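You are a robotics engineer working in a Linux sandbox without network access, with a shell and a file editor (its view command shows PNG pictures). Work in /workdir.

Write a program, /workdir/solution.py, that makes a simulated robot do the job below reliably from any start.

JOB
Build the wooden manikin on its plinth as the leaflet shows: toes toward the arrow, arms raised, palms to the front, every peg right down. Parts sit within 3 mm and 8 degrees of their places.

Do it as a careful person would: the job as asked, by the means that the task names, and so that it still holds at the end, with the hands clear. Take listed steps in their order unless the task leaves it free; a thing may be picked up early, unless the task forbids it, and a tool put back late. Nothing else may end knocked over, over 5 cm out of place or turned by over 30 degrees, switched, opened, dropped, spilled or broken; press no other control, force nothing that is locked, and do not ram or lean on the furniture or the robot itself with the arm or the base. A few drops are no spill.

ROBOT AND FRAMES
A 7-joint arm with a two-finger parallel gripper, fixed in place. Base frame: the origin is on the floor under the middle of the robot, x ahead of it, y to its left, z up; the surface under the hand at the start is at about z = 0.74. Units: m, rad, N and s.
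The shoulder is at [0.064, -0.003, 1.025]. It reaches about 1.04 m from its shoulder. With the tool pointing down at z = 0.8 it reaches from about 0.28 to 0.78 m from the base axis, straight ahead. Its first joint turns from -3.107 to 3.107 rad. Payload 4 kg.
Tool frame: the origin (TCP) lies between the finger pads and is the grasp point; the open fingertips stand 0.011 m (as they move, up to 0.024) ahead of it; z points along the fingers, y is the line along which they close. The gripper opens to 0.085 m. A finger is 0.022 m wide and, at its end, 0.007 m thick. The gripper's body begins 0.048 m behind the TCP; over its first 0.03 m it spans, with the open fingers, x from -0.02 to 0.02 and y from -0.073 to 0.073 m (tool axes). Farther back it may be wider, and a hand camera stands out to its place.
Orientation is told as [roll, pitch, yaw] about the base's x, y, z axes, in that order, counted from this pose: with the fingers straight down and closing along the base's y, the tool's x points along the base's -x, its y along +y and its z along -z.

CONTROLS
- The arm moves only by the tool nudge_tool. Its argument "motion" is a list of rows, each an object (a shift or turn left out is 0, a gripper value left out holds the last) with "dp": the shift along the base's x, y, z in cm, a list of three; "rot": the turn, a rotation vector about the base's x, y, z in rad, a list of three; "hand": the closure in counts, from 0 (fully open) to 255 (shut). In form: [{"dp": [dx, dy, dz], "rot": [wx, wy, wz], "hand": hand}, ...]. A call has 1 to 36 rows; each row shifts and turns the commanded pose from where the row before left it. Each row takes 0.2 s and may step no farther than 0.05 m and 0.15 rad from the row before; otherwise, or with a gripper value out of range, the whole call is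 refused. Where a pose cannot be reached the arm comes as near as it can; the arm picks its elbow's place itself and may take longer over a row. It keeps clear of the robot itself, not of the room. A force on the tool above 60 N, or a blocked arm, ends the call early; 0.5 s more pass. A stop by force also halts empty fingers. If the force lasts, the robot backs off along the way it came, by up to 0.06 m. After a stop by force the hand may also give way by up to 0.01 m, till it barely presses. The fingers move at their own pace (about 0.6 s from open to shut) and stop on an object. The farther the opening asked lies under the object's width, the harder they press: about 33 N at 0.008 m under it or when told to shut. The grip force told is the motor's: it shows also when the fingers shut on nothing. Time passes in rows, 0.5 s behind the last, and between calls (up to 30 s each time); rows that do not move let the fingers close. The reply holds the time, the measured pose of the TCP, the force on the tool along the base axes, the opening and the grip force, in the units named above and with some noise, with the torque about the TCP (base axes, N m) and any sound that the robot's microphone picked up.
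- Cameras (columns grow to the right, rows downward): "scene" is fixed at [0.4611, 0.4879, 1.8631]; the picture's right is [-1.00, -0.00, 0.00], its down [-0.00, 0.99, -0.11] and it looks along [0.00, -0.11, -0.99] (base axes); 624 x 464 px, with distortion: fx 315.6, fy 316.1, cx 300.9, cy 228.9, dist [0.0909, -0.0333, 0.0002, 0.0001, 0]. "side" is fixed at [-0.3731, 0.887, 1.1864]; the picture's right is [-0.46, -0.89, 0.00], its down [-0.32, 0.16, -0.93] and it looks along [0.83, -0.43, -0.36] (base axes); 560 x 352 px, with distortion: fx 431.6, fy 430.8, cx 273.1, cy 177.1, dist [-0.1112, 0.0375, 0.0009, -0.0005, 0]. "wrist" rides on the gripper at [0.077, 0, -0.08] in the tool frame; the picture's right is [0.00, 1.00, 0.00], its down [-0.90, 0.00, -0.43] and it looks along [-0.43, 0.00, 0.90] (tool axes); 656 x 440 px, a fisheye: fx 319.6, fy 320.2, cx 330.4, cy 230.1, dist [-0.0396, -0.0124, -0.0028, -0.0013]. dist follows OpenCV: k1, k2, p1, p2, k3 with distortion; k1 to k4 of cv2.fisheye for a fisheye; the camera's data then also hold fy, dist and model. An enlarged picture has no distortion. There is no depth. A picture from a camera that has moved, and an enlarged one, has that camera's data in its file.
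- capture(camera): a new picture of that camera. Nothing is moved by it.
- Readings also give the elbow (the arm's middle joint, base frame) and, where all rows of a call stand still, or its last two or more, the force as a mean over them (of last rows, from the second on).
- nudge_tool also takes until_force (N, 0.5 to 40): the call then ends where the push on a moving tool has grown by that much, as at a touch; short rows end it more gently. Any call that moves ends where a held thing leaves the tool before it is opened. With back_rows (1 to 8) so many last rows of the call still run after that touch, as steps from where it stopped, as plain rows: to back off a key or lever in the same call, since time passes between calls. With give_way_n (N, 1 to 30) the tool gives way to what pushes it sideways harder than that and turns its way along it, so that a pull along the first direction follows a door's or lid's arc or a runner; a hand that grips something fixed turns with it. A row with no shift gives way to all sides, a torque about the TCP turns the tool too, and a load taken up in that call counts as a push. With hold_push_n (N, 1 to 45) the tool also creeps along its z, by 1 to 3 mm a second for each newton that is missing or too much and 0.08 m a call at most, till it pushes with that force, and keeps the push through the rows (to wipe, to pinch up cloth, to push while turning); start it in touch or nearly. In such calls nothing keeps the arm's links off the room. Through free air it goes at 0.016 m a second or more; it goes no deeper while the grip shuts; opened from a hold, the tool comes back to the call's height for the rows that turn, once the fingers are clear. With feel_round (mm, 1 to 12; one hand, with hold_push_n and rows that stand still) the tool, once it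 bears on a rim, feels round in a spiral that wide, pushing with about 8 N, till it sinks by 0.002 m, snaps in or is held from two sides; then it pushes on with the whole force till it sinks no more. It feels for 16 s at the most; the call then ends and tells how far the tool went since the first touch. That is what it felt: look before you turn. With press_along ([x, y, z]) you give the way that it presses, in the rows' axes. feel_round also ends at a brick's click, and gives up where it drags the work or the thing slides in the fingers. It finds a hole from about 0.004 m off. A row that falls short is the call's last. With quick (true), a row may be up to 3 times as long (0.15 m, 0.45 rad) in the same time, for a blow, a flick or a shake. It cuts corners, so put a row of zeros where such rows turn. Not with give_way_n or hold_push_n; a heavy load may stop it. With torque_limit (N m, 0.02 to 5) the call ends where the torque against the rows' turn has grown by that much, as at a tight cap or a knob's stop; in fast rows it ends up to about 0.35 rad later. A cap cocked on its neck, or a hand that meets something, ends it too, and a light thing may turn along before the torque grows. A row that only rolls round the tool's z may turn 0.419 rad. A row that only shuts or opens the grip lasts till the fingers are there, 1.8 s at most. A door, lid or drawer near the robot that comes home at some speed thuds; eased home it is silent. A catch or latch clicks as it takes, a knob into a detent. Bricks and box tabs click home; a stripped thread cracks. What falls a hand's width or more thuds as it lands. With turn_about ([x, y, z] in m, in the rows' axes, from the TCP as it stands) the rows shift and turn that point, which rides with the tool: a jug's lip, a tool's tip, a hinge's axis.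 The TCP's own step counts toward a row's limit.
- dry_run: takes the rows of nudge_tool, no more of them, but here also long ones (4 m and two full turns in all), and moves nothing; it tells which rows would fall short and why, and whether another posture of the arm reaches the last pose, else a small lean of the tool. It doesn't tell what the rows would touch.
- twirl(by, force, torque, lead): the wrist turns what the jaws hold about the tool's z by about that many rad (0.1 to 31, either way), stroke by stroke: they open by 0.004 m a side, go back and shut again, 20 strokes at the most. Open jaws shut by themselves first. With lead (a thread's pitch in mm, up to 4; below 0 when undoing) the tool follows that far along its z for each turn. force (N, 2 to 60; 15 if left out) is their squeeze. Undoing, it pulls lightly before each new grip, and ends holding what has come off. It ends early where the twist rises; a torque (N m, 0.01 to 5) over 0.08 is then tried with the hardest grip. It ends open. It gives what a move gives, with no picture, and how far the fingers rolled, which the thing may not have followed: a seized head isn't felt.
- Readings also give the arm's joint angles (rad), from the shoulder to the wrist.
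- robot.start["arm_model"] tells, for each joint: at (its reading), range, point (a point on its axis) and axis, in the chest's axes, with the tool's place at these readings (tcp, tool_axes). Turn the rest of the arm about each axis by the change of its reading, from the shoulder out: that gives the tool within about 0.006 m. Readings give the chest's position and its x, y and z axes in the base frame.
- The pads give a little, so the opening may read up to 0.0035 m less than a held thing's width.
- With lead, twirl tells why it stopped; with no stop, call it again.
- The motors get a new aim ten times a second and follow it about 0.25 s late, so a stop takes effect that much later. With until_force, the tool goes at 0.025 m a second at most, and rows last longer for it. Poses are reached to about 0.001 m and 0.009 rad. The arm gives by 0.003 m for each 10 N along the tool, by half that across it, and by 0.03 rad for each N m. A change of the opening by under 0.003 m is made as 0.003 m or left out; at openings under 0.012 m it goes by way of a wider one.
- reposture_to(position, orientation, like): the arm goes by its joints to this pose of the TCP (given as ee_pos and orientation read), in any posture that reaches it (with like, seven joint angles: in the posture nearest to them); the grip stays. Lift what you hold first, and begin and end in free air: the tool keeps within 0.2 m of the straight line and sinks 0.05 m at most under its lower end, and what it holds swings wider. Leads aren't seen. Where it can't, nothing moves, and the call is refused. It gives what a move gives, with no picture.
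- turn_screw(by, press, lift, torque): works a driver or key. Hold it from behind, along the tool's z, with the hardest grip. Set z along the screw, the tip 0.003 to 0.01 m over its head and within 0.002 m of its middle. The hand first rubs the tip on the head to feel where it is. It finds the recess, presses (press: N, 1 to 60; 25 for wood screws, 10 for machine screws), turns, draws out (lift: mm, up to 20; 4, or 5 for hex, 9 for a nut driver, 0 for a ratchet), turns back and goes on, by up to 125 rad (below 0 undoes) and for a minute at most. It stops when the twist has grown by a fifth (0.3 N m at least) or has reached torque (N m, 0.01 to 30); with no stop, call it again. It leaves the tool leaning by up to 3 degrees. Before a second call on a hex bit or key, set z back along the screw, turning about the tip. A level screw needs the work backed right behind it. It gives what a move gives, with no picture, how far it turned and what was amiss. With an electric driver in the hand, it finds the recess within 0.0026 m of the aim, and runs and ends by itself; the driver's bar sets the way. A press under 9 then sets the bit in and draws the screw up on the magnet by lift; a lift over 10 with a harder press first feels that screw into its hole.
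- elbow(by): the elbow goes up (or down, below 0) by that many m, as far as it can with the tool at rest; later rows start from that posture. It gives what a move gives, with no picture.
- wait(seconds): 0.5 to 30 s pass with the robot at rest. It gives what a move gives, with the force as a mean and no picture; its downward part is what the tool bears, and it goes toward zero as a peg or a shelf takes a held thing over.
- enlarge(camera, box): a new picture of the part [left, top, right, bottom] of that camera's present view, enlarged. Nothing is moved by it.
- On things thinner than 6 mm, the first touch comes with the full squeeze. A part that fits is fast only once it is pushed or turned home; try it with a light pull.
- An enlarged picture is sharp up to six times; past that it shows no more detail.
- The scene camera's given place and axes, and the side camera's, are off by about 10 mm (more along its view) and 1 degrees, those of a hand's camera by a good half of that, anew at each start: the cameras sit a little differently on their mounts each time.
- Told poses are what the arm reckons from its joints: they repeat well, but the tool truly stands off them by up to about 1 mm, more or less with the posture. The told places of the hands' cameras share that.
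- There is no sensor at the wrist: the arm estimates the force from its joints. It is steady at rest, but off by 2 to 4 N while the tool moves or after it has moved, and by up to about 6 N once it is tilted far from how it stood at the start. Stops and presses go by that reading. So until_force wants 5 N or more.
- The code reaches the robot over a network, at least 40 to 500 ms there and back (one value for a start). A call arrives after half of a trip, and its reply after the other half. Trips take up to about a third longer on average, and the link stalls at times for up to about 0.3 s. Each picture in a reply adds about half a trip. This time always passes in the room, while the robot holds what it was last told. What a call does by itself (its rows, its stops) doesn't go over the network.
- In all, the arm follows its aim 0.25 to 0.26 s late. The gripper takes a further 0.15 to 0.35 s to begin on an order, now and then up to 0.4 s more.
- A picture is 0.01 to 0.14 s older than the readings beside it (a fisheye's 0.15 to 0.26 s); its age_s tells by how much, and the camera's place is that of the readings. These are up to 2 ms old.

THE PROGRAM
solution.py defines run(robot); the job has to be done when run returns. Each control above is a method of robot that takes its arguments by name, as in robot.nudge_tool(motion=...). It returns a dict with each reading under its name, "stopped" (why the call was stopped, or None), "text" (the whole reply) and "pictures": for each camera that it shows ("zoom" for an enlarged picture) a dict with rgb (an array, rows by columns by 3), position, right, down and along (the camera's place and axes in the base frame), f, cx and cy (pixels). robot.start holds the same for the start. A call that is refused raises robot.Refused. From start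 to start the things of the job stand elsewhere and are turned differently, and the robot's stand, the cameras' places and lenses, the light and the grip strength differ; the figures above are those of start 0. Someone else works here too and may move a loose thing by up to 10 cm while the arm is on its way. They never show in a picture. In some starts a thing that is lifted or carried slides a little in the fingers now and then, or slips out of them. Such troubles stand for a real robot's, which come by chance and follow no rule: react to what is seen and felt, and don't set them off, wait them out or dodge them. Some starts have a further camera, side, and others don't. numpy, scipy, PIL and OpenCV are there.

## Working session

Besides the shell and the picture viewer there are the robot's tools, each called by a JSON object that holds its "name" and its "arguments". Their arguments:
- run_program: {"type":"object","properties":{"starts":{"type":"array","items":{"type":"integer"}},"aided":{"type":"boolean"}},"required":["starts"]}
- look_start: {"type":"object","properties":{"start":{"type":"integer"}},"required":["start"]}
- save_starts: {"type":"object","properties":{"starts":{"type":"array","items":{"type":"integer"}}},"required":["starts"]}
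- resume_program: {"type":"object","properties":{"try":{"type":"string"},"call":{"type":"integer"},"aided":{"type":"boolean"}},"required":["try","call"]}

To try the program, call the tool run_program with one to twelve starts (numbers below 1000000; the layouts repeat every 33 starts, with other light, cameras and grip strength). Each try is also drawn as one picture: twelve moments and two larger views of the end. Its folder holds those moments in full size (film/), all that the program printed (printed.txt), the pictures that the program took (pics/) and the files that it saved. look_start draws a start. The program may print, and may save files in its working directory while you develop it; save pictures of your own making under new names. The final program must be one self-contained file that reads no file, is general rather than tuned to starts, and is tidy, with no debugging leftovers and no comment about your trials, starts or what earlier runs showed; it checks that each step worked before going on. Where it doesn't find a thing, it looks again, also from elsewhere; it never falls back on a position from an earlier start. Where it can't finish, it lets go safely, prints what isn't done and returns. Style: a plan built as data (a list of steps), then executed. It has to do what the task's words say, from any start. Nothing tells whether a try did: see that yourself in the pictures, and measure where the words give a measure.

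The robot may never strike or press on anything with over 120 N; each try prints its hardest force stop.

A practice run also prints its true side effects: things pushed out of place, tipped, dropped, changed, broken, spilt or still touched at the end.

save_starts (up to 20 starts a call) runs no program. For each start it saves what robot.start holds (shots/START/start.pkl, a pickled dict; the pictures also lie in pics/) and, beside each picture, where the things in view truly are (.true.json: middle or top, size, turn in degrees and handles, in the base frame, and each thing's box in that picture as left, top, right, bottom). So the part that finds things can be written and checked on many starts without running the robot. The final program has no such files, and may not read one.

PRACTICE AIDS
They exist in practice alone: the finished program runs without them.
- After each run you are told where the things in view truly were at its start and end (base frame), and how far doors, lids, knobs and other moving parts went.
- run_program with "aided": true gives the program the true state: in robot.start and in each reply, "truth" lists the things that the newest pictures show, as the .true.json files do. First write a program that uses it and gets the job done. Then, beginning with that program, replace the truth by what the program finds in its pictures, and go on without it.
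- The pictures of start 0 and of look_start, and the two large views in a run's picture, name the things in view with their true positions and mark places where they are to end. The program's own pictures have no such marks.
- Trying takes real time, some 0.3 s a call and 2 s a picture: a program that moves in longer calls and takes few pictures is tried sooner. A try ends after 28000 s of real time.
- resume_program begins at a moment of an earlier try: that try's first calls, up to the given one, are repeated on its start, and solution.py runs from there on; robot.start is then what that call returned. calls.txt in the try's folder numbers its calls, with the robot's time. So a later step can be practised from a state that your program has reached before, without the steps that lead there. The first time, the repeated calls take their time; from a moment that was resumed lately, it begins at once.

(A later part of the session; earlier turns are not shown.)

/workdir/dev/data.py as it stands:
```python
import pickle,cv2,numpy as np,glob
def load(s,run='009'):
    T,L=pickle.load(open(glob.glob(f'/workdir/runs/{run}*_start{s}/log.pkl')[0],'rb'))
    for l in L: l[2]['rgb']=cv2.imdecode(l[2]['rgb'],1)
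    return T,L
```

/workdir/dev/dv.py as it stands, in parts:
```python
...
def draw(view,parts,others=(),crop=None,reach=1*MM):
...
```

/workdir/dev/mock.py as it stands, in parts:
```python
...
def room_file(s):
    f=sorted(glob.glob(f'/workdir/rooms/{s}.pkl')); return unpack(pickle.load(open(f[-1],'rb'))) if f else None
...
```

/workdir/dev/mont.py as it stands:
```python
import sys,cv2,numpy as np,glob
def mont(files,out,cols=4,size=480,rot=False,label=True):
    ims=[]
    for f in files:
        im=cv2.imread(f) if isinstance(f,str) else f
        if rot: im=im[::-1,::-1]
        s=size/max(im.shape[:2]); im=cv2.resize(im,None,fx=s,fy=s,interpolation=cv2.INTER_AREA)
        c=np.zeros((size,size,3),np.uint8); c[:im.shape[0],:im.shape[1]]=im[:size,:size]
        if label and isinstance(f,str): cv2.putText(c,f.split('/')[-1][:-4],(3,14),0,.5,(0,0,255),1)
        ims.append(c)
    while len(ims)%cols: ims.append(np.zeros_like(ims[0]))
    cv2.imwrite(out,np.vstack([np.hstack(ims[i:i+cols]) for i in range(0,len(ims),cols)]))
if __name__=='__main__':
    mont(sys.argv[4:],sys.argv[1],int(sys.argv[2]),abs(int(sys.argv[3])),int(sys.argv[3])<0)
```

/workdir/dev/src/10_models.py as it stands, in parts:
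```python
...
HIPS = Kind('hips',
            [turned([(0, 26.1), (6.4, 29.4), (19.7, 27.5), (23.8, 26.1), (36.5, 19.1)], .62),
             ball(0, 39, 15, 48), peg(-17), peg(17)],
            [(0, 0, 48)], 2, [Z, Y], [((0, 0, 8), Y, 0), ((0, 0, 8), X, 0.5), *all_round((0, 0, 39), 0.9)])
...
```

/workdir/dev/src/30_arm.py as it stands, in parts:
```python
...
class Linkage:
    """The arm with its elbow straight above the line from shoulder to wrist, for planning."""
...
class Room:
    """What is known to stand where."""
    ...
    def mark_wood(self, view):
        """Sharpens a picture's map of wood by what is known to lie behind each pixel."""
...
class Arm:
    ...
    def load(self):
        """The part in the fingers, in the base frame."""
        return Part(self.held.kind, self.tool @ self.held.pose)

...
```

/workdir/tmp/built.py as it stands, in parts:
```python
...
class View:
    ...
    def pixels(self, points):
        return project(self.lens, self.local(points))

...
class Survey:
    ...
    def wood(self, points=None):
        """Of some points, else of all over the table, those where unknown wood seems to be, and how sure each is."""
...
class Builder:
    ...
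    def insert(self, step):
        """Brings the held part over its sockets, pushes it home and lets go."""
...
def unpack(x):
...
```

```bash
cd /workdir; cat dev/mock.py; cat tmp/ed.py tmp/u.py tmp/u2.py tmp/p2.py tmp/p6.py
```

```text
from dv import *
import glob,os
def room_file(s):
    f=sorted(glob.glob(f'/workdir/rooms/{s}.pkl')); return unpack(pickle.load(open(f[-1],'rb'))) if f else None
class Mock:
    class Refused(Exception): pass
    def __init__(self,s,seed=0):
        self.start=st=pickle.load(open(f'/workdir/shots/{s}/start.pkl','rb')); self.rng=np.random.default_rng(seed)
        self.tool=pose(Rotation.from_euler('xyz',st['orientation']).as_matrix()@DOWN,st['ee_pos']); self.aim=self.tool.copy()
        self.lens={k:v for k,v in st['pictures']['wrist'].items() if k!='rgb'}; self.mount=inverse(self.tool)@told_pose(self.lens)
        self.E=pose(turn(self.rng.normal(0,.005,3)),self.rng.normal(0,.003,3)); self.K=Linkage(st)
        self.opening=.085; self.t=0; self.held=None; self.roll=st['joint angles'][6]; self.events=[]; self.calls=0; self.pics=0; self.hook=None
        R=room_file(s); self.boxes=[]
        if R:
            dz=R['table']-TABLE; self.parts=[Part(p.kind,shifted(p.pose,-Z*dz)) for p in [R['plinth']]+R['loose']]; self.edges=R['edges']; self.leaflet=R['leaflet']+(R['leaflet'][3]-R['leaflet'][0])*np.array([.03,.03,0,0]*2)[:,None]
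            self.boxes=[shifted(t.pose,-Z*dz) for t in R['trays']]; self.boxes=[apply(T,t.kind.corners) for T,t in zip(self.boxes,R['trays'])]
        else:
            seen={}
            for f in glob.glob(f'/workdir/shots/{s}/pics/*.true.json'):
                d=json.load(open(f))
                for t in (d if isinstance(d,list) else d['things']): seen[(t['name'],tuple(t['centre']))]=t
            self.parts=sorted([min(truth_parts(t),key=lambda p:abs(p.skin[:,2].min()-TABLE)) for t in seen.values()],key=lambda p:p.kind is not PLINTH)
            self.edges=ConvexHull(table_outline(st['pictures']['scene'])).equations; self.leaflet=None
        if self.leaflet is not None: self.boxes.append(self.leaflet)
        self.clouds=[skin(b,.004) for b in self.boxes]
        u=np.dstack(np.meshgrid(np.arange(656),np.arange(440))).astype(float); xy=(u-(self.lens['cx'],self.lens['cy']))/(self.lens['f'],self.lens['fy']); r=np.linalg.norm(xy,axis=2,keepdims=True)+1e-9
        A=np.linspace(0,1.3,500); a=np.interp(r,A*np.polyval([*self.lens['dist'][::-1],1],A**2),A); self.rays=np.dstack([xy/r*np.sin(a),np.cos(a)])
    def reply(self,stopped=None,force=(0,0,0)):
        self.calls+=1; q=self.K.solve(self.tool)[0][0]; self.roll+=wrapped(q[5]-self.roll)
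        if self.hook: self.hook(self)
        return {'t':self.t,'ee_pos':self.tool[:3,3].tolist(),'orientation':Rotation.from_matrix(self.tool[:3,:3]@DOWN).as_euler('xyz').tolist(),'opening':self.opening,'wrist_force':list(force),'torque':[0,0,0],'grasp_force':33. if self.held else 0.,
                'chest position':self.start['chest position'],'joint angles':[q[0],q[1],0,q[2],q[3],q[4],self.roll],'stopped':stopped,'text':''}
    def event(self,*a):
        if not self.events or self.events[-1][1:3]!=a[:2]: self.events.append((round(self.t),)+a); log('   MOCK',*a)
    def seat(self,p):
        best=(None,None)
        for o in self.parts:
            if o is p: continue
            for sk in o.kind.sockets:
                root=apply(p.pose,X*.017*(p.kind is HIPS)); d=root-apply(o.pose,sk)
                if np.abs(d[:2]).max()<.005 and -.004<d[2]<.011 and p.pose[2,2]>.95: best=(o,d)
        return best
    def check(self):
        pieces,planes=gripper(self.opening); back=inverse(self.tool)
        if min(apply(self.tool,c)[:,2].min() for c in pieces)<TABLE-.0003: self.event('HIT','table')
        for name,pts in [(p.kind.name,p.skin) for p in self.parts if not self.held or p is not self.held[0]]+[('box',c) for c in self.clouds]:
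            l=apply(back,pts); l=l[(np.abs(l[:,:2]).max(1)<.11)&(l[:,2]<.03)]
            if len(l):
                g=min(beyond(pl,l).min() for pl in planes)
                if g<-.0004: self.event('HIT',name,round(g*1e3,1))
            if self.held:
                p=self.held[0]; l=apply(inverse(p.pose),pts); l=l[np.linalg.norm(l-p.kind.middle,axis=1)<p.kind.radius]
                if len(l) and self.seat(p)[0] is None and min(beyond(pl,l).min() for pl in p.kind.faces[:-1])<-.002: self.event('HELD HIT',name)
    def grip(self,w):
        if self.held and w>self.opening+.001:
            p=self.held[0]; self.held=None; o,d=self.seat(p)
            if o is not None and d[2]<.008:
                self.event('seated',p.kind.name,d*1e3); yaw=heading(p.pose[:3,0]); y0=heading(o.pose[:3,0]); p.pose=flat_pose(*(p.pose[:3,3]-d),yaw-wrapped(yaw-y0,np.pi/2))
            else:
                h=p.skin[:,2].min()-TABLE; self.event('put',p.kind.name,round(h*1e3,1),round(min(np.arccos(min(1,u@p.pose[2,:3])) for u in steady_ups(p.kind.pieces))/DEG))
                if not .012<h<.02: p.pose=shifted(p.pose,-Z*h)
        if self.held: return
        if w<self.opening:
            for p in self.parts[1:]:
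                l=apply(inverse(self.tool),p.skin); tip=fingertip(max(w,.015)); l=l[(abs(l[:,0])<.011)&(l[:,2]<tip)&(l[:,2]>tip-.0375)&(abs(l[:,1])<self.opening/2+.002)]
                if len(l) and np.ptp(l[:,1])>w:
                    c=(l[:,1].max()+l[:,1].min())/2; p.pose=shifted(p.pose,-c*self.tool[:3,1]); w=np.ptp(l[:,1])-.0004
                    self.held=(p,inverse(self.tool)@p.pose); self.event('gripped',p.kind.name,round(c*1e3,1))
        self.opening=w; self.check()
    def nudge_tool(self,motion,until_force=None,**k):
        assert 1<=len(motion)<=36
        for r in motion:
            dp=np.array(r.get('dp',[0,0,0]))/100; w=np.array(r.get('rot',[0,0,0.]))
            if np.linalg.norm(dp)>.05 or np.linalg.norm(w)>.15: raise self.Refused(str(r))
        for r in motion:
            dp=np.array(r.get('dp',[0,0,0]))/100; w=np.array(r.get('rot',[0,0,0.])); self.t+=max(.2,np.linalg.norm(dp)/.025*bool(until_force))
            n=int(np.linalg.norm(dp)/(.001 if until_force and self.held else .02))+1
            for _ in range(n):
                self.aim=pose(turn(w/n)@self.aim[:3,:3],self.aim[:3,3]+dp/n); s,d=difference(self.aim,self.tool); old=self.tool
                self.tool=pose(turn(np.round(s/(.5*DEG))*.5*DEG)@self.tool[:3,:3],self.tool[:3,3]+np.round(d,3))
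                q,m=self.K.solve(self.tool); self.roll+=wrapped(q[0,5]-self.roll)
                if m[0]<-.15 or abs(self.roll)>3.05: self.event('IK','limit',q[0],self.roll)
                if self.held:
                    p=self.held[0]; p.pose=self.tool@self.held[1]; o,e=self.seat(p)
                    if d[2]<0 and ((o is not None and (e[2]<-.0005 or (np.abs(e[:2]).max()>.0011 and e[2]<.01))) or p.skin[:,2].min()<TABLE-.0005):
                        self.tool=old; self.aim=old.copy(); p.pose=old@self.held[1]; self.t+=1
                        if o is not None and e[2]>0: self.event('RIM',p.kind.name,e*1e3)
                        return self.reply('force',(0,0,until_force or 60))
                if dp.any() or w.any(): self.check()
            if 'hand' in r: self.grip(.085*(1-r['hand']/255)); self.t+=.6
        self.t+=.7
        return self.reply()
    def wait(self,seconds): self.t+=seconds; return self.reply()
    def reposture_to(self,**k): self.aim=self.tool.copy(); return self.reply()
    def render(self,lens,rays):
        C=self.tool@self.E@self.mount; eye=C[:3,3]; D=rays@C[:3,:3].T; self.pics+=1
        depth=np.where(D[...,2]<-1e-3,(TABLE-eye[2])/np.minimum(D[...,2],-1e-3),9); P=eye+D*depth[...,None]
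        im=np.where(((P[...,:2]@self.edges[:,:2].T+self.edges[:,2]).max(-1)<0)[...,None],(60,140,140),(130,100,70)).astype(np.float32)
        things=[(apply(p.pose,c),p.pose,f,(150,90,60) if p.kind is PLINTH else (215,180,130) if i==0 else (180,130,80),p) for p in self.parts for i,(c,f) in enumerate(zip(p.kind.pieces,p.kind.faces))]
        things+=[(b,np.eye(4),faces(b),(230,230,225) if b is self.leaflet else (100,100,108),None) for b in self.boxes]
        things+=[(apply(self.tool,c),self.tool,f,(40,40,42),None) for c,f in list(zip(*gripper(self.opening)))[:6]]
        for c,T,f,col,p in things:
            l=apply(inverse(C),c if p is not None and p.kind is not PLINTH else skin(c,.03))
            if l[:,2].max()<.01: continue
            u=project(lens,l); a=np.maximum(np.floor(u.min(0))-2,0).astype(int); b=np.minimum(np.ceil(u.max(0))+3,im.shape[1::-1]).astype(int)
            if (b<=a).any(): continue
            sl=np.s_[a[1]:b[1],a[0]:b[0]]; d=(D[sl]@T[:3,:3]).astype(np.float32); e=apply(inverse(T),eye); s0=(f[:,:3]@e+f[:,3]).astype(np.float32); front=s0>0
            if not front.any(): continue
            rf=d@f[front,:3].T.astype(np.float32); tf=np.where(rf<0,-s0[front]/np.minimum(rf,-1e-9),9); k=tf.argmax(-1); t=tf.max(-1)
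            hit=(t<depth[sl])&((d@(f[~front,:3].T/-s0[~front]).astype(np.float32)).max(-1)*t<1)
            n=f[front,:3][k]@T[:3,:3].T; shade=(.72+.3*(n@unit((.4,.3,.85))))[...,None]*col
            if p is not None:
                L=e+d*t[...,None]
                for sk in p.kind.sockets:
                    m=np.abs(L-sk)[...,:2].max(-1); top=abs(L[...,2]-sk[2])<2e-4; shade[top&(m<MOUTH)]*=.7; m2=np.abs(L-d/np.minimum(d[...,2:],-1e-3)*CHAMFER-sk)[...,:2].max(-1); shade[top&(m<MOUTH)&(m2<BORE)]*=.4
                if p.kind is PLINTH: shade[(L[...,2]>-1e-4)&(L[...,1]<-.038)&(abs(L[...,0])<L[...,1]+.05)]=235
            im[sl][hit]=shade[hit]; depth[sl][hit]=t[hit]
        im=cv2.GaussianBlur(im,(0,0),.8)+self.rng.normal(0,2,im.shape[:2])[...,None]
        C=self.tool@self.mount
        return dict(lens,rgb=im.clip(0,255).astype(np.uint8),position=C[:3,3],right=C[:3,0],down=C[:3,1],along=C[:3,2])
    def capture(self,camera): return {'pictures':{'wrist':self.render(self.lens,self.rays)}}
    def enlarge(self,camera,box):
        assert 0<=box[0]<box[2]<=656 and 0<=box[1]<box[3]<=440,box
        r=self.rays[[box[1],box[3]-1],[box[0],box[2]-1]]; r=r[:,:2]/r[:,2:]; N=440; f=N/np.ptp(r,axis=0).max(); c=N/2-f*r.mean(0)
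        u=np.dstack(np.meshgrid(np.arange(N),np.arange(N)))
        return {'pictures':{'zoom':self.render({'f':f,'cx':c[0],'cy':c[1]},unit(np.dstack([(u-c)/f,np.ones((N,N))])))}}
def edit(f,pairs):
    f='/workdir/dev/src/'+f if '/' not in f else f
    s=open(f).read()
    for a,b in pairs:
        if isinstance(a,tuple):
            assert s.count(a[0])==1,(f,s.count(a[0]),a[0])
            i=s.index(a[0]); j=s.index(a[1],i+1) if a[1] else len(s); s=s[:i]+b+s[j:]
        else:
            assert s.count(a)==1,(f,s.count(a),a)
            s=s.replace(a,b)
    open(f,'w').write(s)
import os; os.environ['OMP_NUM_THREADS']=os.environ['OPENBLAS_NUM_THREADS']='1'
import sys; sys.path.insert(0,'/workdir/dev')
from mock import *
cv2.setNumThreads(1)
LOG[0]=sys.stdout
robot=Mock(int(sys.argv[1])); run(robot); print(robot.pics,robot.calls,[e for e in robot.events if e[1] not in('gripped','seated')])
import os; os.environ['OMP_NUM_THREADS']=os.environ['OPENBLAS_NUM_THREADS']='1'
import sys; sys.path.insert(0,'/workdir/dev')
from mock import *
cv2.setNumThreads(1)
LOG[0]=sys.stdout
robot=Mock(int(sys.argv[1])); mode=sys.argv[2]; rng=np.random.default_rng(int(sys.argv[3]) if len(sys.argv)>3 else 0)
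last=[robot.tool[:3,3].copy()]; done=[0]
def free(m,p):
    pts=np.vstack([o.skin[::5] for o in m.parts if o is not p]+m.clouds)
    return cKDTree(pts[:,:2]).query(p.skin[::5,:2])[0].min()>.004 and (p.skin[:,:2]@m.edges[:,:2].T+m.edges[:,2]).max()<-.01
def figure(m):
    P=m.parts[0]; return [p for p in m.parts if np.linalg.norm((p.middle-P.middle)[:2])<.1 and (p is P or p.skin[:,2].min()>TABLE+.008) and (not m.held or p is not m.held[0])]
def hook(m):
    d=np.linalg.norm(m.tool[:3,3]-last[0]); last[0]=m.tool[:3,3].copy()
    if m.held and d>.01 and m.seat(m.held[0])[0] is None:
        p=m.held[0]
        if 's' in mode and rng.random()<.2:
            a=rng.uniform(-14,14); sh=rng.normal(0,1.5,3)*(1,0,1)
            m.held=(p,moved(m.held[1],np.r_[0,a*DEG,0,sh*MM],Z*.012)); p.pose=m.tool@m.held[1]; m.event('SLIDE',p.kind.name,round(a),sh)
        if 'd' in mode and rng.random()<.05:
            c=p.middle
            for k in range(500):
                p.pose=p.kind.resting(p.kind.rests[-1],rng.uniform(0,7),*(c[:2]+rng.normal(0,.02+k*.001,2)))
                if free(m,p): break
            m.held=None; m.opening=0; m.event('DROP',p.kind.name,p.middle)
    if not m.held and d>.1 and m.t>300:
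        if 'm' in mode and rng.random()<.1:
            ps=[p for p in m.parts if not any(p is q for q in figure(m))]
            if ps:
                p=ps[rng.integers(len(ps))]; c=p.middle; old=p.pose
                for k in range(200):
                    p.pose=p.kind.resting(p.kind.rests[-1],rng.uniform(0,7),*(c[:2]+rng.uniform(-.08,.08,2)))
                    if free(m,p): m.event('MOVE',p.kind.name,p.middle-c); break
                else: p.pose=old
        if 'p' in mode and rng.random()<.06 and m.tool[2,3]>1.0 or ('p' in mode and not done[0] and m.t>400):
            F=figure(m); P=m.parts[0]; pts=np.vstack([o.skin[::5] for o in m.parts if not any(o is q for q in F)]+m.clouds); done[0]=1
            for k in range(200):
                T=moved(np.eye(4),np.r_[0,0,rng.normal(0,.2),rng.uniform(-.07,.07,2),0],P.middle); sk=apply(T,P.skin[::9])
                if cKDTree(pts[:,:2]).query(sk[:,:2])[0].min()>.01 and (sk[:,:2]@m.edges[:,:2].T+m.edges[:,2]).max()<-.01 and .4<np.linalg.norm(sk.mean(0)[:2])<.68:
                    m.event('PLINTH',len(F),apply(T,P.middle)-P.middle)
                    for q in F: q.pose=T@q.pose
                    break
robot.hook=hook
run(robot); print(robot.pics,robot.calls,[e[:3] for e in robot.events if e[1] not in('gripped','seated')])
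import os; os.environ['OMP_NUM_THREADS']=os.environ['OPENBLAS_NUM_THREADS']='1'
import sys; sys.path.insert(0,'/workdir/dev')
from mock import *
LOG[0]=sys.stdout
def builder(s,upto=0,keep_part=None):
    robot=Mock(s); B=Builder(robot); R=room_file(s)
    for k in ('table','edges','leaflet','trays','plinth','loose'): setattr(B.room,k,R[k])
    room=B.room; room.unknown_height=0
    for step in ([PLAN[i] for i in upto] if isinstance(upto,list) else PLAN[:upto]):
        c=[p for p in room.loose if p.kind is step.kind]
        if keep_part is not None: c.sort(key=lambda p:-np.linalg.norm(p.middle[:2]-keep_part))
        if c: room.loose.remove(c[0])
        room.built[step.name]=Part(step.kind,B.goal(step))
    return B
from p4 import *
rng=np.random.default_rng(int(sys.argv[1])); rooms=[int(f[:-4]) for f in os.listdir('/workdir/rooms')]; T0=time.time(); N=0
def real_rests(k):
    hulls=[ConvexHull(p) for p in k.pieces]; w=np.average([skin(p,3*MM).mean(0) for p in k.pieces],0,[h.volume for h in hulls]); out=[]
    for u in thinned(k.steady,.15):
        h=lambda v:(w@v-(k.corners@v).min()); a=np.cross(u,unit((.3,.5,.7)))
        m=min(max(h(turn(turn(u*b)@unit(a)*t)@u) for t in np.arange(1,13)*2*DEG)-h(u) for b in np.arange(12)*np.pi/6)
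        if m>.3*MM: out.append(u)
    return out+[u for u in k.lies if u[2]<.99]*2
RR={k:real_rests(k) for k in KINDS}
while time.time()-T0<float(sys.argv[2]):
    s=rng.choice(rooms); i=rng.integers(15); B=builder(s,int(i)); room=B.room; step=PLAN[i]
    c=[p for p in room.loose if p.kind is step.kind]
    if not c: continue
    part=c[0]; m=part.middle; cloud=np.vstack([t.skin[::3] for t in room.things(part) if t.skin[:,2].min()<TABLE+.03]+[skin(room.leaflet,.005)]); tree=cKDTree(cloud[:,:2])
    for _ in range(100):
        up=RR[step.kind][rng.integers(len(RR[step.kind]))]; part.pose=raised(step.kind.resting(up,rng.uniform(0,7),*(m[:2]+rng.uniform(-.07,.07,2))),room.table-TABLE)
        gap=tree.query(part.skin[:,:2])[0].min()
        if gap>.0025 and room.inside(part.skin).min()>.01: break
    t=time.time(); r=np.hypot(*part.middle[:2]); pl=np.linalg.norm((part.middle-room.plinth.middle)[:2]); P0=part.pose; o=chain(B,part,step); N+=1
    if len(o)>2 or 'goal' not in o[-1]: print(s,i,step.name,np.round(up,1).tolist(),'gap %.0f r %.2f pl %.2f'%(gap*1e3,r,pl),'%d'%len(o),o[-1] if 'goal' not in o[-1] else '',o[0][:4],'%.0fs'%(time.time()-t),flush=True)
    if 'goal' not in o[-1]: pickle.dump((s,i,P0),open('/workdir/tmp/fail_%s_%d.pkl'%(sys.argv[1],N),'wb'))
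print(N)
```

```bash
cd /workdir; cat tmp/k.py tmp/st.py dev/lib.py; ls runs | tail -20; ls runs/017_start15 | head -60
```

```text
import sys; sys.path.insert(0,'/workdir/dev')
from dv import *
ims=[]
for pat in sys.argv[2:]:
  for f in sorted(glob.glob(pat)):
    d=unpack(pickle.load(open(f,'rb'))); t=f.split('_')[-1][:-4]; n=len(ims)
    if t=='aim': ims+=[draw(v,d[1]) for v in d[2]]+[draw(v,[Part(d[4].kind,v.tool@inverse(d[3][-1].tool)@d[4].pose)]) for v in d[3]]
    if t in('over','down'): ims.append(draw(d[2],[d[3]],d[1]))
    if t=='held':
        for v in d[1]: ims.append(draw(v.carried_to(d[1][-1].tool),[d[0]]))
    if t=='sits': ims+=[draw(v,[d[1]]) for v in d[2]]
    if t in('gone','socket'): ims+=[draw(v,[d[0]]) for v in d[1]]
    if t=='miss': ims+=[v.raw[...,::-1].copy() for v in d[1]]
    if t in('again','wide'): ims+=[v.raw[...,::-1].copy() for v in d[1]]
    for im in ims[n:]: cv2.putText(im,f.split('/')[-1][:-4],(5,25),0,.8,(255,0,255),2)
c=int(sys.argv[1]); mont(ims,'/workdir/tmp/a.png',c,min(440,1800//c))
import sys,re,glob
import numpy as np
def vec(l): return [np.array(x.split(),float) for x in re.findall(r'\[([-\d. e]+)\]',l)]
only=len(sys.argv)>2
for f in sorted(glob.glob(f'/workdir/runs/{sys.argv[1]}_start*/log.txt')):
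    L=open(f).read().split('\n'); rows=[]; i=0; s=f.split('/')[-2][9:]
    while i<len(L):
        l=L[i]
        if '==' in l: rows.append(['%2s %-15s'%(s,re.search(r'== (.*) cost',l).group(1)),False])
        elif not rows: pass
        elif ' seek' in l:
            a,b,c=L[i:i+3]; i+=2; m=[float(x.split()[-1]) for x in (a,b,c)]; sh,sp=vec(c)
            if 'slid?' in L[i+1]:
                i+=1; d=float(L[i].split()[2]); big=d>1 and m[2]>m[0]+.12; rows[-1][0]+=' |%.1fmm %.2f>%.2f'%(d,m[0],m[2]) if big else ' .'; rows[-1][1]|=big
            else:
                big=m[2]>m[1]+.06 or m[1]<.6; rows[-1][1]|=big; rows[-1][0]+=' M%.2f'%m[1]+('>%.2f sw%.0f sh%.1f,%.1f'%(m[2],sp[1],sh[0],sh[2]) if big else '')
        elif 'down to' in l: F=vec(l)[0]; rows[-1][0]+=' D%s/%.0f(%.0f)'%(l.split()[3],F[2],np.hypot(*F[:2])); rows[-1][1]|=float(l.split()[3])>0
        elif 'SITS' in l and l.split('SITS ')[1].startswith(rows[-1][0][3:18].strip()) and ' S' not in rows[-1][0][18:]: h=vec(l)[0][2]; rows[-1][0]+=' S%.1f %s'%(h,l.split()[-1]); rows[-1][1]|=abs(h)>.8 or float(l.split()[-1])<.6
        elif 'pressed' in l: rows[-1][0]+=' PRESS'; rows[-1][1]=True
        elif 'TROUBLE' in l and rows[-1][0].count('!')<2: rows[-1][0]+=' !'+l.split('TROUBLE ')[1][:30]; rows[-1][1]=True
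        i+=1
    for r,b in rows:
        if b or not only: print(r[:230])
import glob,sys
_src=''.join(open(f).read() for f in sorted(glob.glob('/workdir/dev/src/*.py'))+['/workdir/dev/devhead.py'])
open('/workdir/tmp/built.py','w').write(_src)
exec(compile(_src,'/workdir/tmp/built.py','exec'))
np.set_printoptions(precision=3,suppress=True,linewidth=200)
from mont import mont
import pickle,json,time
LOG=_LOG
013_start0
013_start1
014_start0
014_start1
014_start14
014_start22
014_start30
015_start0
016_start0
016_start3
016_start4
016_start9
017_start0
017_start1
017_start12
017_start14
017_start15
017_start17
017_start3
017_start6
calls.txt
film
film.png
k001_wide.pkl
k002_plinth.pkl
k003_miss.pkl
k004_miss.pkl
k005_miss.pkl
k006_miss.pkl
k007_miss.pkl
k008_miss.pkl
k009_miss.pkl
k010_miss.pkl
k011_miss.pkl
k012_miss.pkl
k013_miss.pkl
k014_miss.pkl
k015_miss.pkl
k016_wide.pkl
k017_miss.pkl
k018_miss.pkl
k019_miss.pkl
k020_miss.pkl
k021_miss.pkl
k022_miss.pkl
k023_miss.pkl
k024_miss.pkl
k025_miss.pkl
k026_miss.pkl
k027_miss.pkl
k028_miss.pkl
k029_miss.pkl
k030_miss.pkl
k031_miss.pkl
k032_miss.pkl
k033_miss.pkl
k034_miss.pkl
k035_miss.pkl
k036_miss.pkl
k037_wide.pkl
k038_miss.pkl
k039_miss.pkl
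k040_miss.pkl
k041_miss.pkl
k042_miss.pkl
k043_miss.pkl
k044_miss.pkl
k045_miss.pkl
k046_miss.pkl
k047_miss.pkl
k048_miss.pkl
k049_miss.pkl
k050_miss.pkl
k051_miss.pkl
k052_miss.pkl
k053_miss.pkl
k054_miss.pkl
k055_miss.pkl
k056_miss.pkl
k057_miss.pkl
```

```bash
cd /workdir; head -90 runs/017_start15/log.txt | cut -c1-130; cat dev/dv.py; cat tmp/p4.py
```

```text
  30 leaflet [0.78, 0.65] [0.41 0.82] 42.360339655279276
  76 plinth [445.21 388.65 759.52] support 0.76 [ 8.91 -7.79  2.07  3.83  1.57 -6.57  0.75 -0.2   1.9   0.66 -1.65]
  76 arrow -0.7609698 0.90606916
  76 leaflet [0.78, 0.66] [0.41 0.82] 42.360339655279276
  76    long tray 0.94 [650.04 215.48 748.27] [ 0.7  -0.57  0.  ]
  76    small tray 0.91 [505.94 154.02 748.27] [-1.67  0.38  0.  ]
  76    short tray 0.85 [281.66 581.47 748.27] [-2.64  0.72  0.  ]
  76   heap [261]
 102    spot [366.01 476.95] thigh [379.3  483.79 751.13] 0.72
 130         lead 10.9 tilt 87
 130   heap [457]
 149    spot [318.22 701.3 ] hips [316.48 701.33 769.1 ] 0.44
 176    spot [316.48 701.33] hips [316.62 701.58 769.08] 0.47
 176   heap [191]
 212    spot [217.79 733.37] thigh [215.49 740.69 750.87] 0.87
 212         lead 9.1 tilt 87
 212   heap [82]
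 229    spot [236.24 575.63] shin [232.49 573.56 784.59] 0.62
 229         lead 5.6 tilt 0
 229   heap [168]
 256    spot [519.64 537.17] foot [514.74 542.69 754.37] 0.72
 256         lead inf tilt 17
 256   heap [146]
 285    spot [537.11 324.67] head [534.67 320.46 771.39] 0.78
 305         lead 12.0 tilt 0
 305   heap [182]
 322    spot [582.66 227.52] upper arm [571.69 235.45 766.35] 0.57
 347    spot [571.69 235.45] upper arm [571.82 235.65 766.1 ] 0.69
 347         lead inf tilt 2
 347   heap [240]
 383    spot [817.52 127.32] chest [811.46 122.8  756.48] 0.88
 383         lead inf tilt 79
 383   heap [75]
 399    spot [669.74 150.78] upper arm [672.11 136.15 766.72] 0.83
 399         lead inf tilt 2
 399   heap [46]
 414    spot [602.87  62.17] forearm [602.49  62.08 769.4 ] 0.83
 414         lead 9.8 tilt 0
 414   heap [100]
 432    spot [335.77 278.8 ] foot [330.86 278.21 754.39] 0.79
 432         lead inf tilt 17
 432   heap [44]
 449    spot [434.04 198.04] forearm [434.21 197.55 769.18] 0.87
 449         lead 10.7 tilt 0
 449   heap [46]
 467    spot [278.84 530.27] shin [274.55 531.59 784.96] 0.87
 467         lead 6.6 tilt 0
 467   heap [53]
 483    spot [323.91 674.88] hips [315.34 702.27 770.37] 0.47
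 499    spot [315.34 702.27] hips [315.74 702.31 770.49] 0.54
 499         lead inf tilt 0
 499   heap [15]
 521    spot [296.86 684.22] hand [312.59 694.25 754.63] 0.15
 521   heap [14]
 542    spot [641.09 395.  ]
 542   heap [11]
 555    spot [491.84 487.99] hand [491.03 487.19 764.25] 0.70
 555         lead inf tilt 0
 555   heap [9]
 576    spot [591.93 -99.41]
 576   heap [6]
 596    spot [376.99 113.98]
 596   heap [6]
 612    spot [437.14  54.59]
 612   heap [5]
 630    spot [ 680.54 -189.99]
 630   heap [5]
 647    spot [ 717.51 -226.32]
 647   heap [5]
 664    spot [ 627.84 -130.63]
 664   heap [19]
 683    spot [418.88 349.4 ]
 683   heap [3]
 701    spot [536.52 -43.41]
 701   heap [4]
 718    spot [455.19 320.57]
 718   heap [2]
 735    spot [564.21 -70.76]
 763 leaflet [0.71, 0.62] [0.4  0.82] 42.360339655279276
 763    long tray 0.95 [651.35 215.71 748.27] [-0.11 -2.48  0.  ]
 763    short tray 0.93 [280.9  582.76 748.27] [-1.26 -0.11  0.  ]
 763    small tray 0.92 [506.46 154.94 748.27] [ 0.98 -0.81  0.  ]
 763   heap [563]
 788    spot [352.75 124.42] hand [341.52 142.67 761.52] 0.11
 788   heap [256]
 807    spot [377.9   99.55] hand [387.25  73.55 755.11] 0.12
 807   heap [247]
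 825    spot [325.75 150.62] hand [284.83 172.01 747.17] 0.11
 825   heap [529]
 846    spot [483.52 -11.7 ] hand [499.41 -40.89 747.3 ] 0.12
from lib import *
from data import load
KN={'foot':FOOT,'shin':SHIN,'thigh':THIGH,'hips':HIPS,'chest':CHEST,'head':HEAD,'upper arm':UPPER_ARM,'forearm':FOREARM,'hand':HAND}
def kind_of(t): return KN.get(t['name'].replace('manikin ',''),PLINTH)
def views_of(s):
    T,L=load(s)
    st=pickle.load(open(f'/workdir/shots/{s}/start.pkl','rb'))
    tool=pose(Rotation.from_euler('xyz',st['orientation']).as_matrix()@DOWN,st['ee_pos'])
    mount=inverse(tool)@told_pose(st['pictures']['wrist'])
    return T,[(tag,P,View(p,told_pose(p)@inverse(mount),.085,np.eye(4))) for tag,P,p in L]
def draw(view,parts,others=(),crop=None,reach=1*MM):
    im=view.rgb[...,::-1].astype(np.uint8).copy()
    for part in parts:
        pts,_,_,m,c=edge_misses(view,part,reach,others)
        for q,mm,cc in zip(view.pixels(pts),m,c):
            cv2.circle(im,tuple(np.round(q*8).astype(int)),8,(0,200,0) if cc>.3 and abs(mm)<.4*MM else (0,0,255),-1,cv2.LINE_AA,3)
    if crop:
        u=view.pixels(parts[0].skin); c=(u.min(0)+u.max(0))/2; h=(u.max(0)-u.min(0)).max()/2+crop
        im=cv2.getRectSubPix(im,(int(2*h),int(2*h)),(float(c[0]),float(c[1])))
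    return im
def truth_parts(t):
    k=kind_of(t); y=t['yaw']*DEG; tl=t['tilt']*DEG; Rs=[]
    for j in range(4 if t['tilt']>1 else 1):
        Rs.append(turn(Z*y)@turn(turn(Z*j*np.pi/2)@X*tl))
    if t['tilt']>60: Rs+=[turn(Z*(y+j*np.pi/2))@turn(X*tl) for j in range(1,4)]
    return [Part(k,pose(R,np.array(t['centre'])-R@k.middle)) for R in Rs]
from p2 import *
def chain(B,part,step,verbose=False):
    out=[]
    for n in range(6):
        m=Planner(B.room).next_move(part,B.goal(step))
        if not m:
            src=Site(B.room,part.kind,part.pose,B.room.cloud(part.middle,part))
            return out+['NOGRIP' if not any(np.isfinite(src.extra(k)) for k in np.flatnonzero(np.isfinite(src.costs))) else 'NOPATH']
        out.append('%.1f w%.0f t%.0f/%.0f>%s'%(m.cost,m.width*1e3,*[np.arccos(-(T@m.grip)[2,2])/DEG for T in (part.pose,m.target.pose)],'goal' if m.target.final else np.round(m.target.pose[2,:3],1).tolist()))
        if m.target.final: return out
        part.pose=m.target.pose
    return out+['LOOP']
if __name__=='__main__':
  for s,upto,i,xy in ((6,[0],1,(.296,.596)),(12,[1],0,(.179,.713)),(14,list(range(9))+[10],9,(.599,.332)),(17,list(range(10)),10,(.767,.055))):
    B=builder(s,upto,xy); room=B.room; part=min(room.loose,key=lambda p:np.linalg.norm(p.middle[:2]-xy)); t=time.time()
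    if s==17: part.pose=part.kind.resting(unit((.21,.02,-.98)),-8*DEG,.774,.088)
    print(s,chain(B,part,PLAN[i]),round(time.time()-t))
```

```bash
cd /workdir; python3 tmp/k.py 3 'runs/017_start15/k001_wide.pkl'
```

```text
(no output)
```

View /workdir/tmp/a.png

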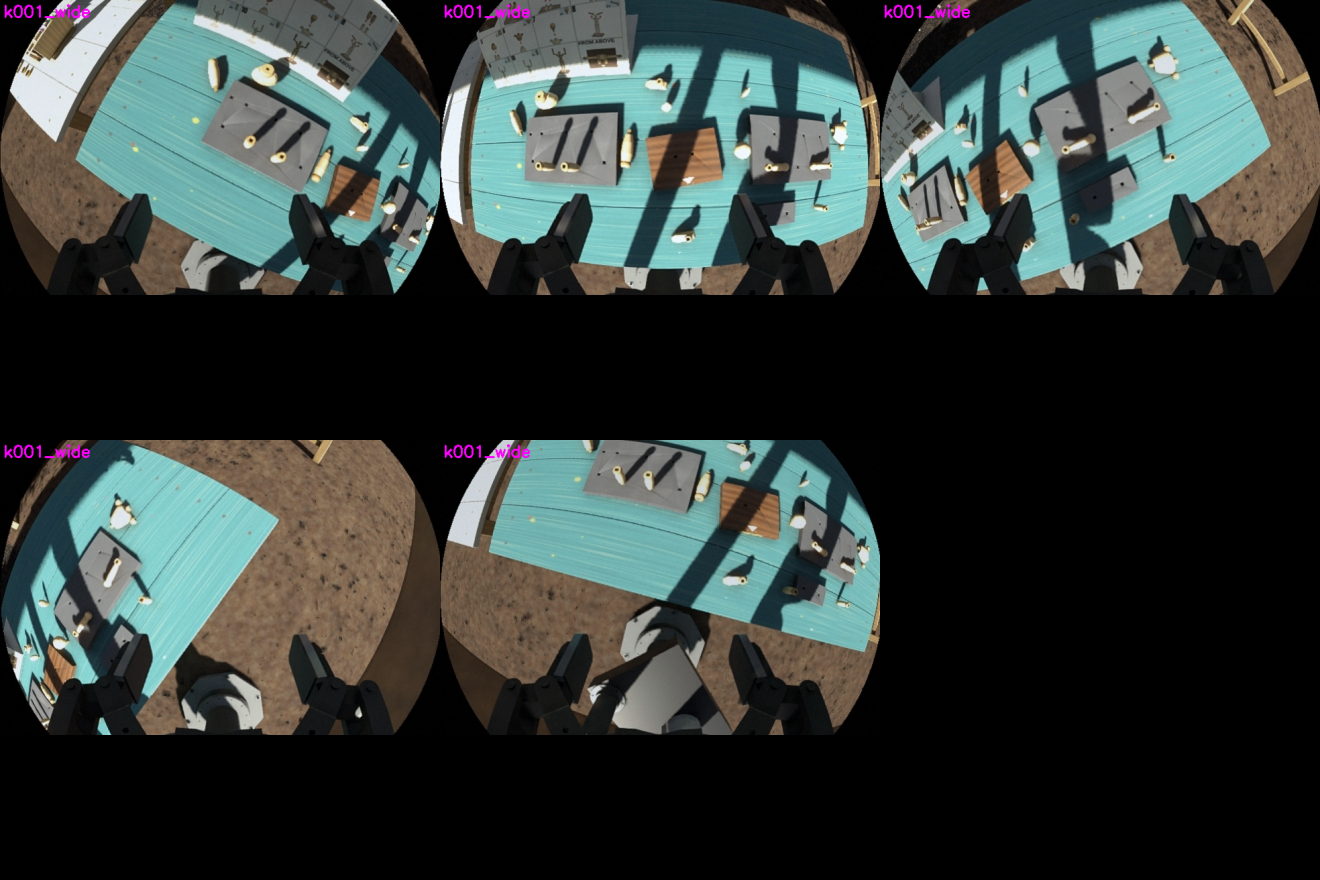

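```bash
cd /workdir; python3 tmp/k.py 3 'runs/017_start15/k00[3-5]_miss.pkl'; cat > tmp/q.py <<'E'
import sys; sys.path.insert(0,'/workdir/dev')
from dv import *
for f in sorted(glob.glob('/workdir/runs/017_start15/k0[0-4]*_miss.pkl')):
    d=pickle.load(open(f,'rb'))
    if np.linalg.norm(d[0][:2]-(.642,.393))<.04: print(f,d[0])
E
python3 tmp/q.py
```

```text
/workdir/runs/017_start15/k005_miss.pkl [0.641 0.395 0.764]
```

View /workdir/tmp/a.png

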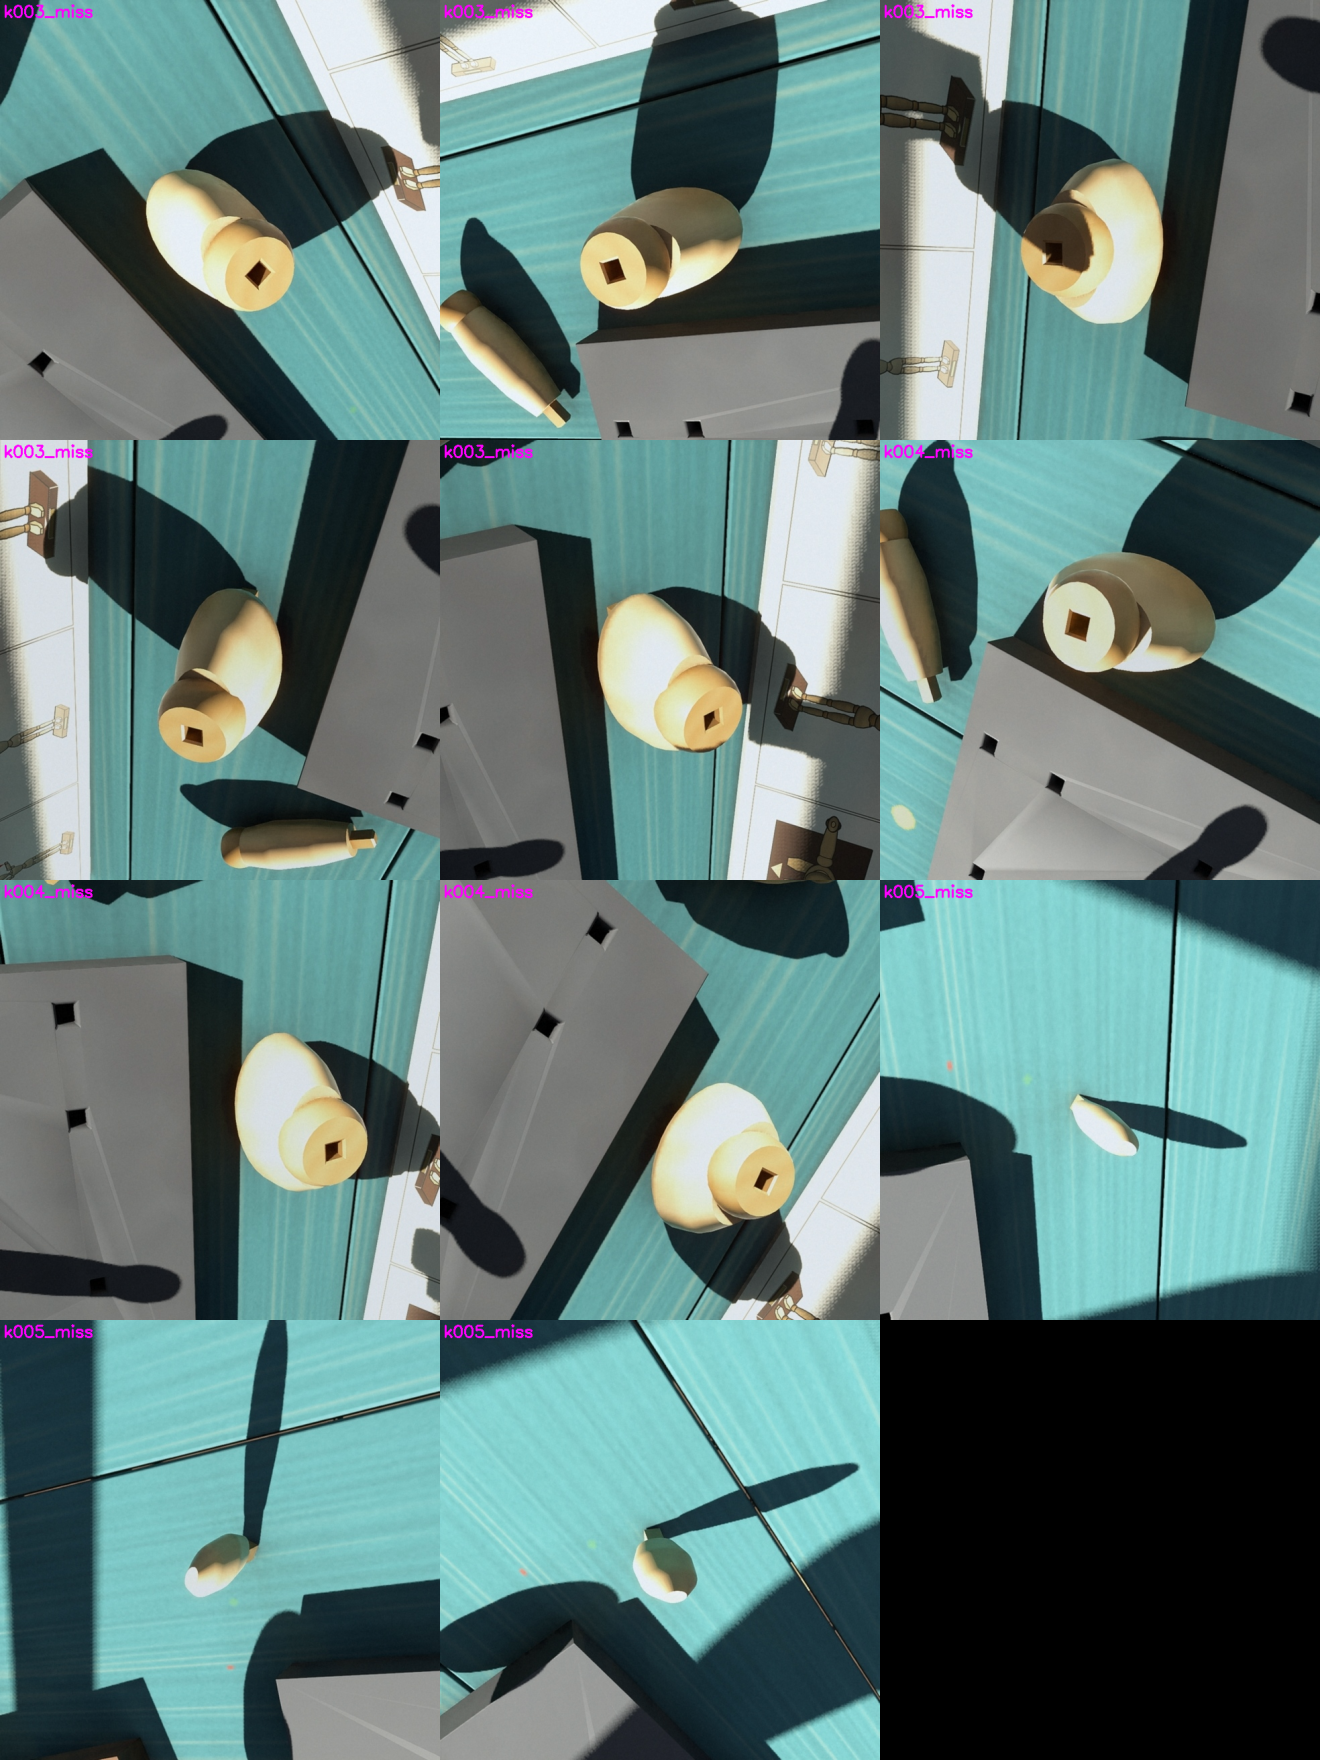

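```bash
cd /workdir; cat > tmp/q.py <<'E'
import sys; sys.path.insert(0,'/workdir/dev')
from mock import *
R=room_file(15); room=Room(Linkage(pickle.load(open('/workdir/shots/15/start.pkl','rb'))))
for k in ('table','edges','leaflet','trays','plinth','loose'): setattr(room,k,R[k])
spot,views=unpack(pickle.load(open('/workdir/runs/017_start15/k005_miss.pkl','rb')))
ims=[]
for v in views:
    room.mark_wood(v)
    u=v.pixels(np.array([.642,.393,.765])).astype(int); c=np.s_[u[1]-70:u[1]+70,u[0]-70:u[0]+70]
    ims+=[cv2.resize(v.rgb[c][...,::-1],(440,440)),cv2.resize(cv2.cvtColor((v.wood[c]*255).astype(np.uint8),cv2.COLOR_GRAY2BGR),(440,440))]
    print(v.rgb[u[1]-30:u[1]+31:6,u[0]].tolist(), np.percentile(v.rgb[::3,::3,1],99.9))
spot,views=unpack(pickle.load(open('/workdir/runs/017_start15/k003_miss.pkl','rb')))
h=[p for p in room.loose if p.kind is HIPS][0]
for v in views[:2]:
    ims.append(draw(v,[h]))
mont(ims,'/workdir/tmp/a.png',4,440)
E
python3 tmp/q.py
```

```text
[[193, 180, 133], [227, 217, 163], [228, 233, 205], [229, 236, 240], [229, 236, 241], [227, 235, 242], [227, 235, 242], [229, 235, 242], [229, 235, 241], [200, 228, 228], [142, 207, 202]] 236.0
[[76, 95, 74], [78, 95, 74], [79, 91, 71], [81, 93, 71], [86, 94, 73], [123, 120, 87], [182, 163, 120], [207, 192, 142], [216, 211, 165], [217, 223, 196], [212, 223, 222]] 223.0
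[[69, 100, 80], [71, 99, 77], [71, 99, 76], [74, 101, 77], [75, 101, 76], [89, 100, 71], [172, 151, 107], [214, 187, 131], [230, 212, 155], [231, 230, 183], [231, 239, 220]] 238.0
```

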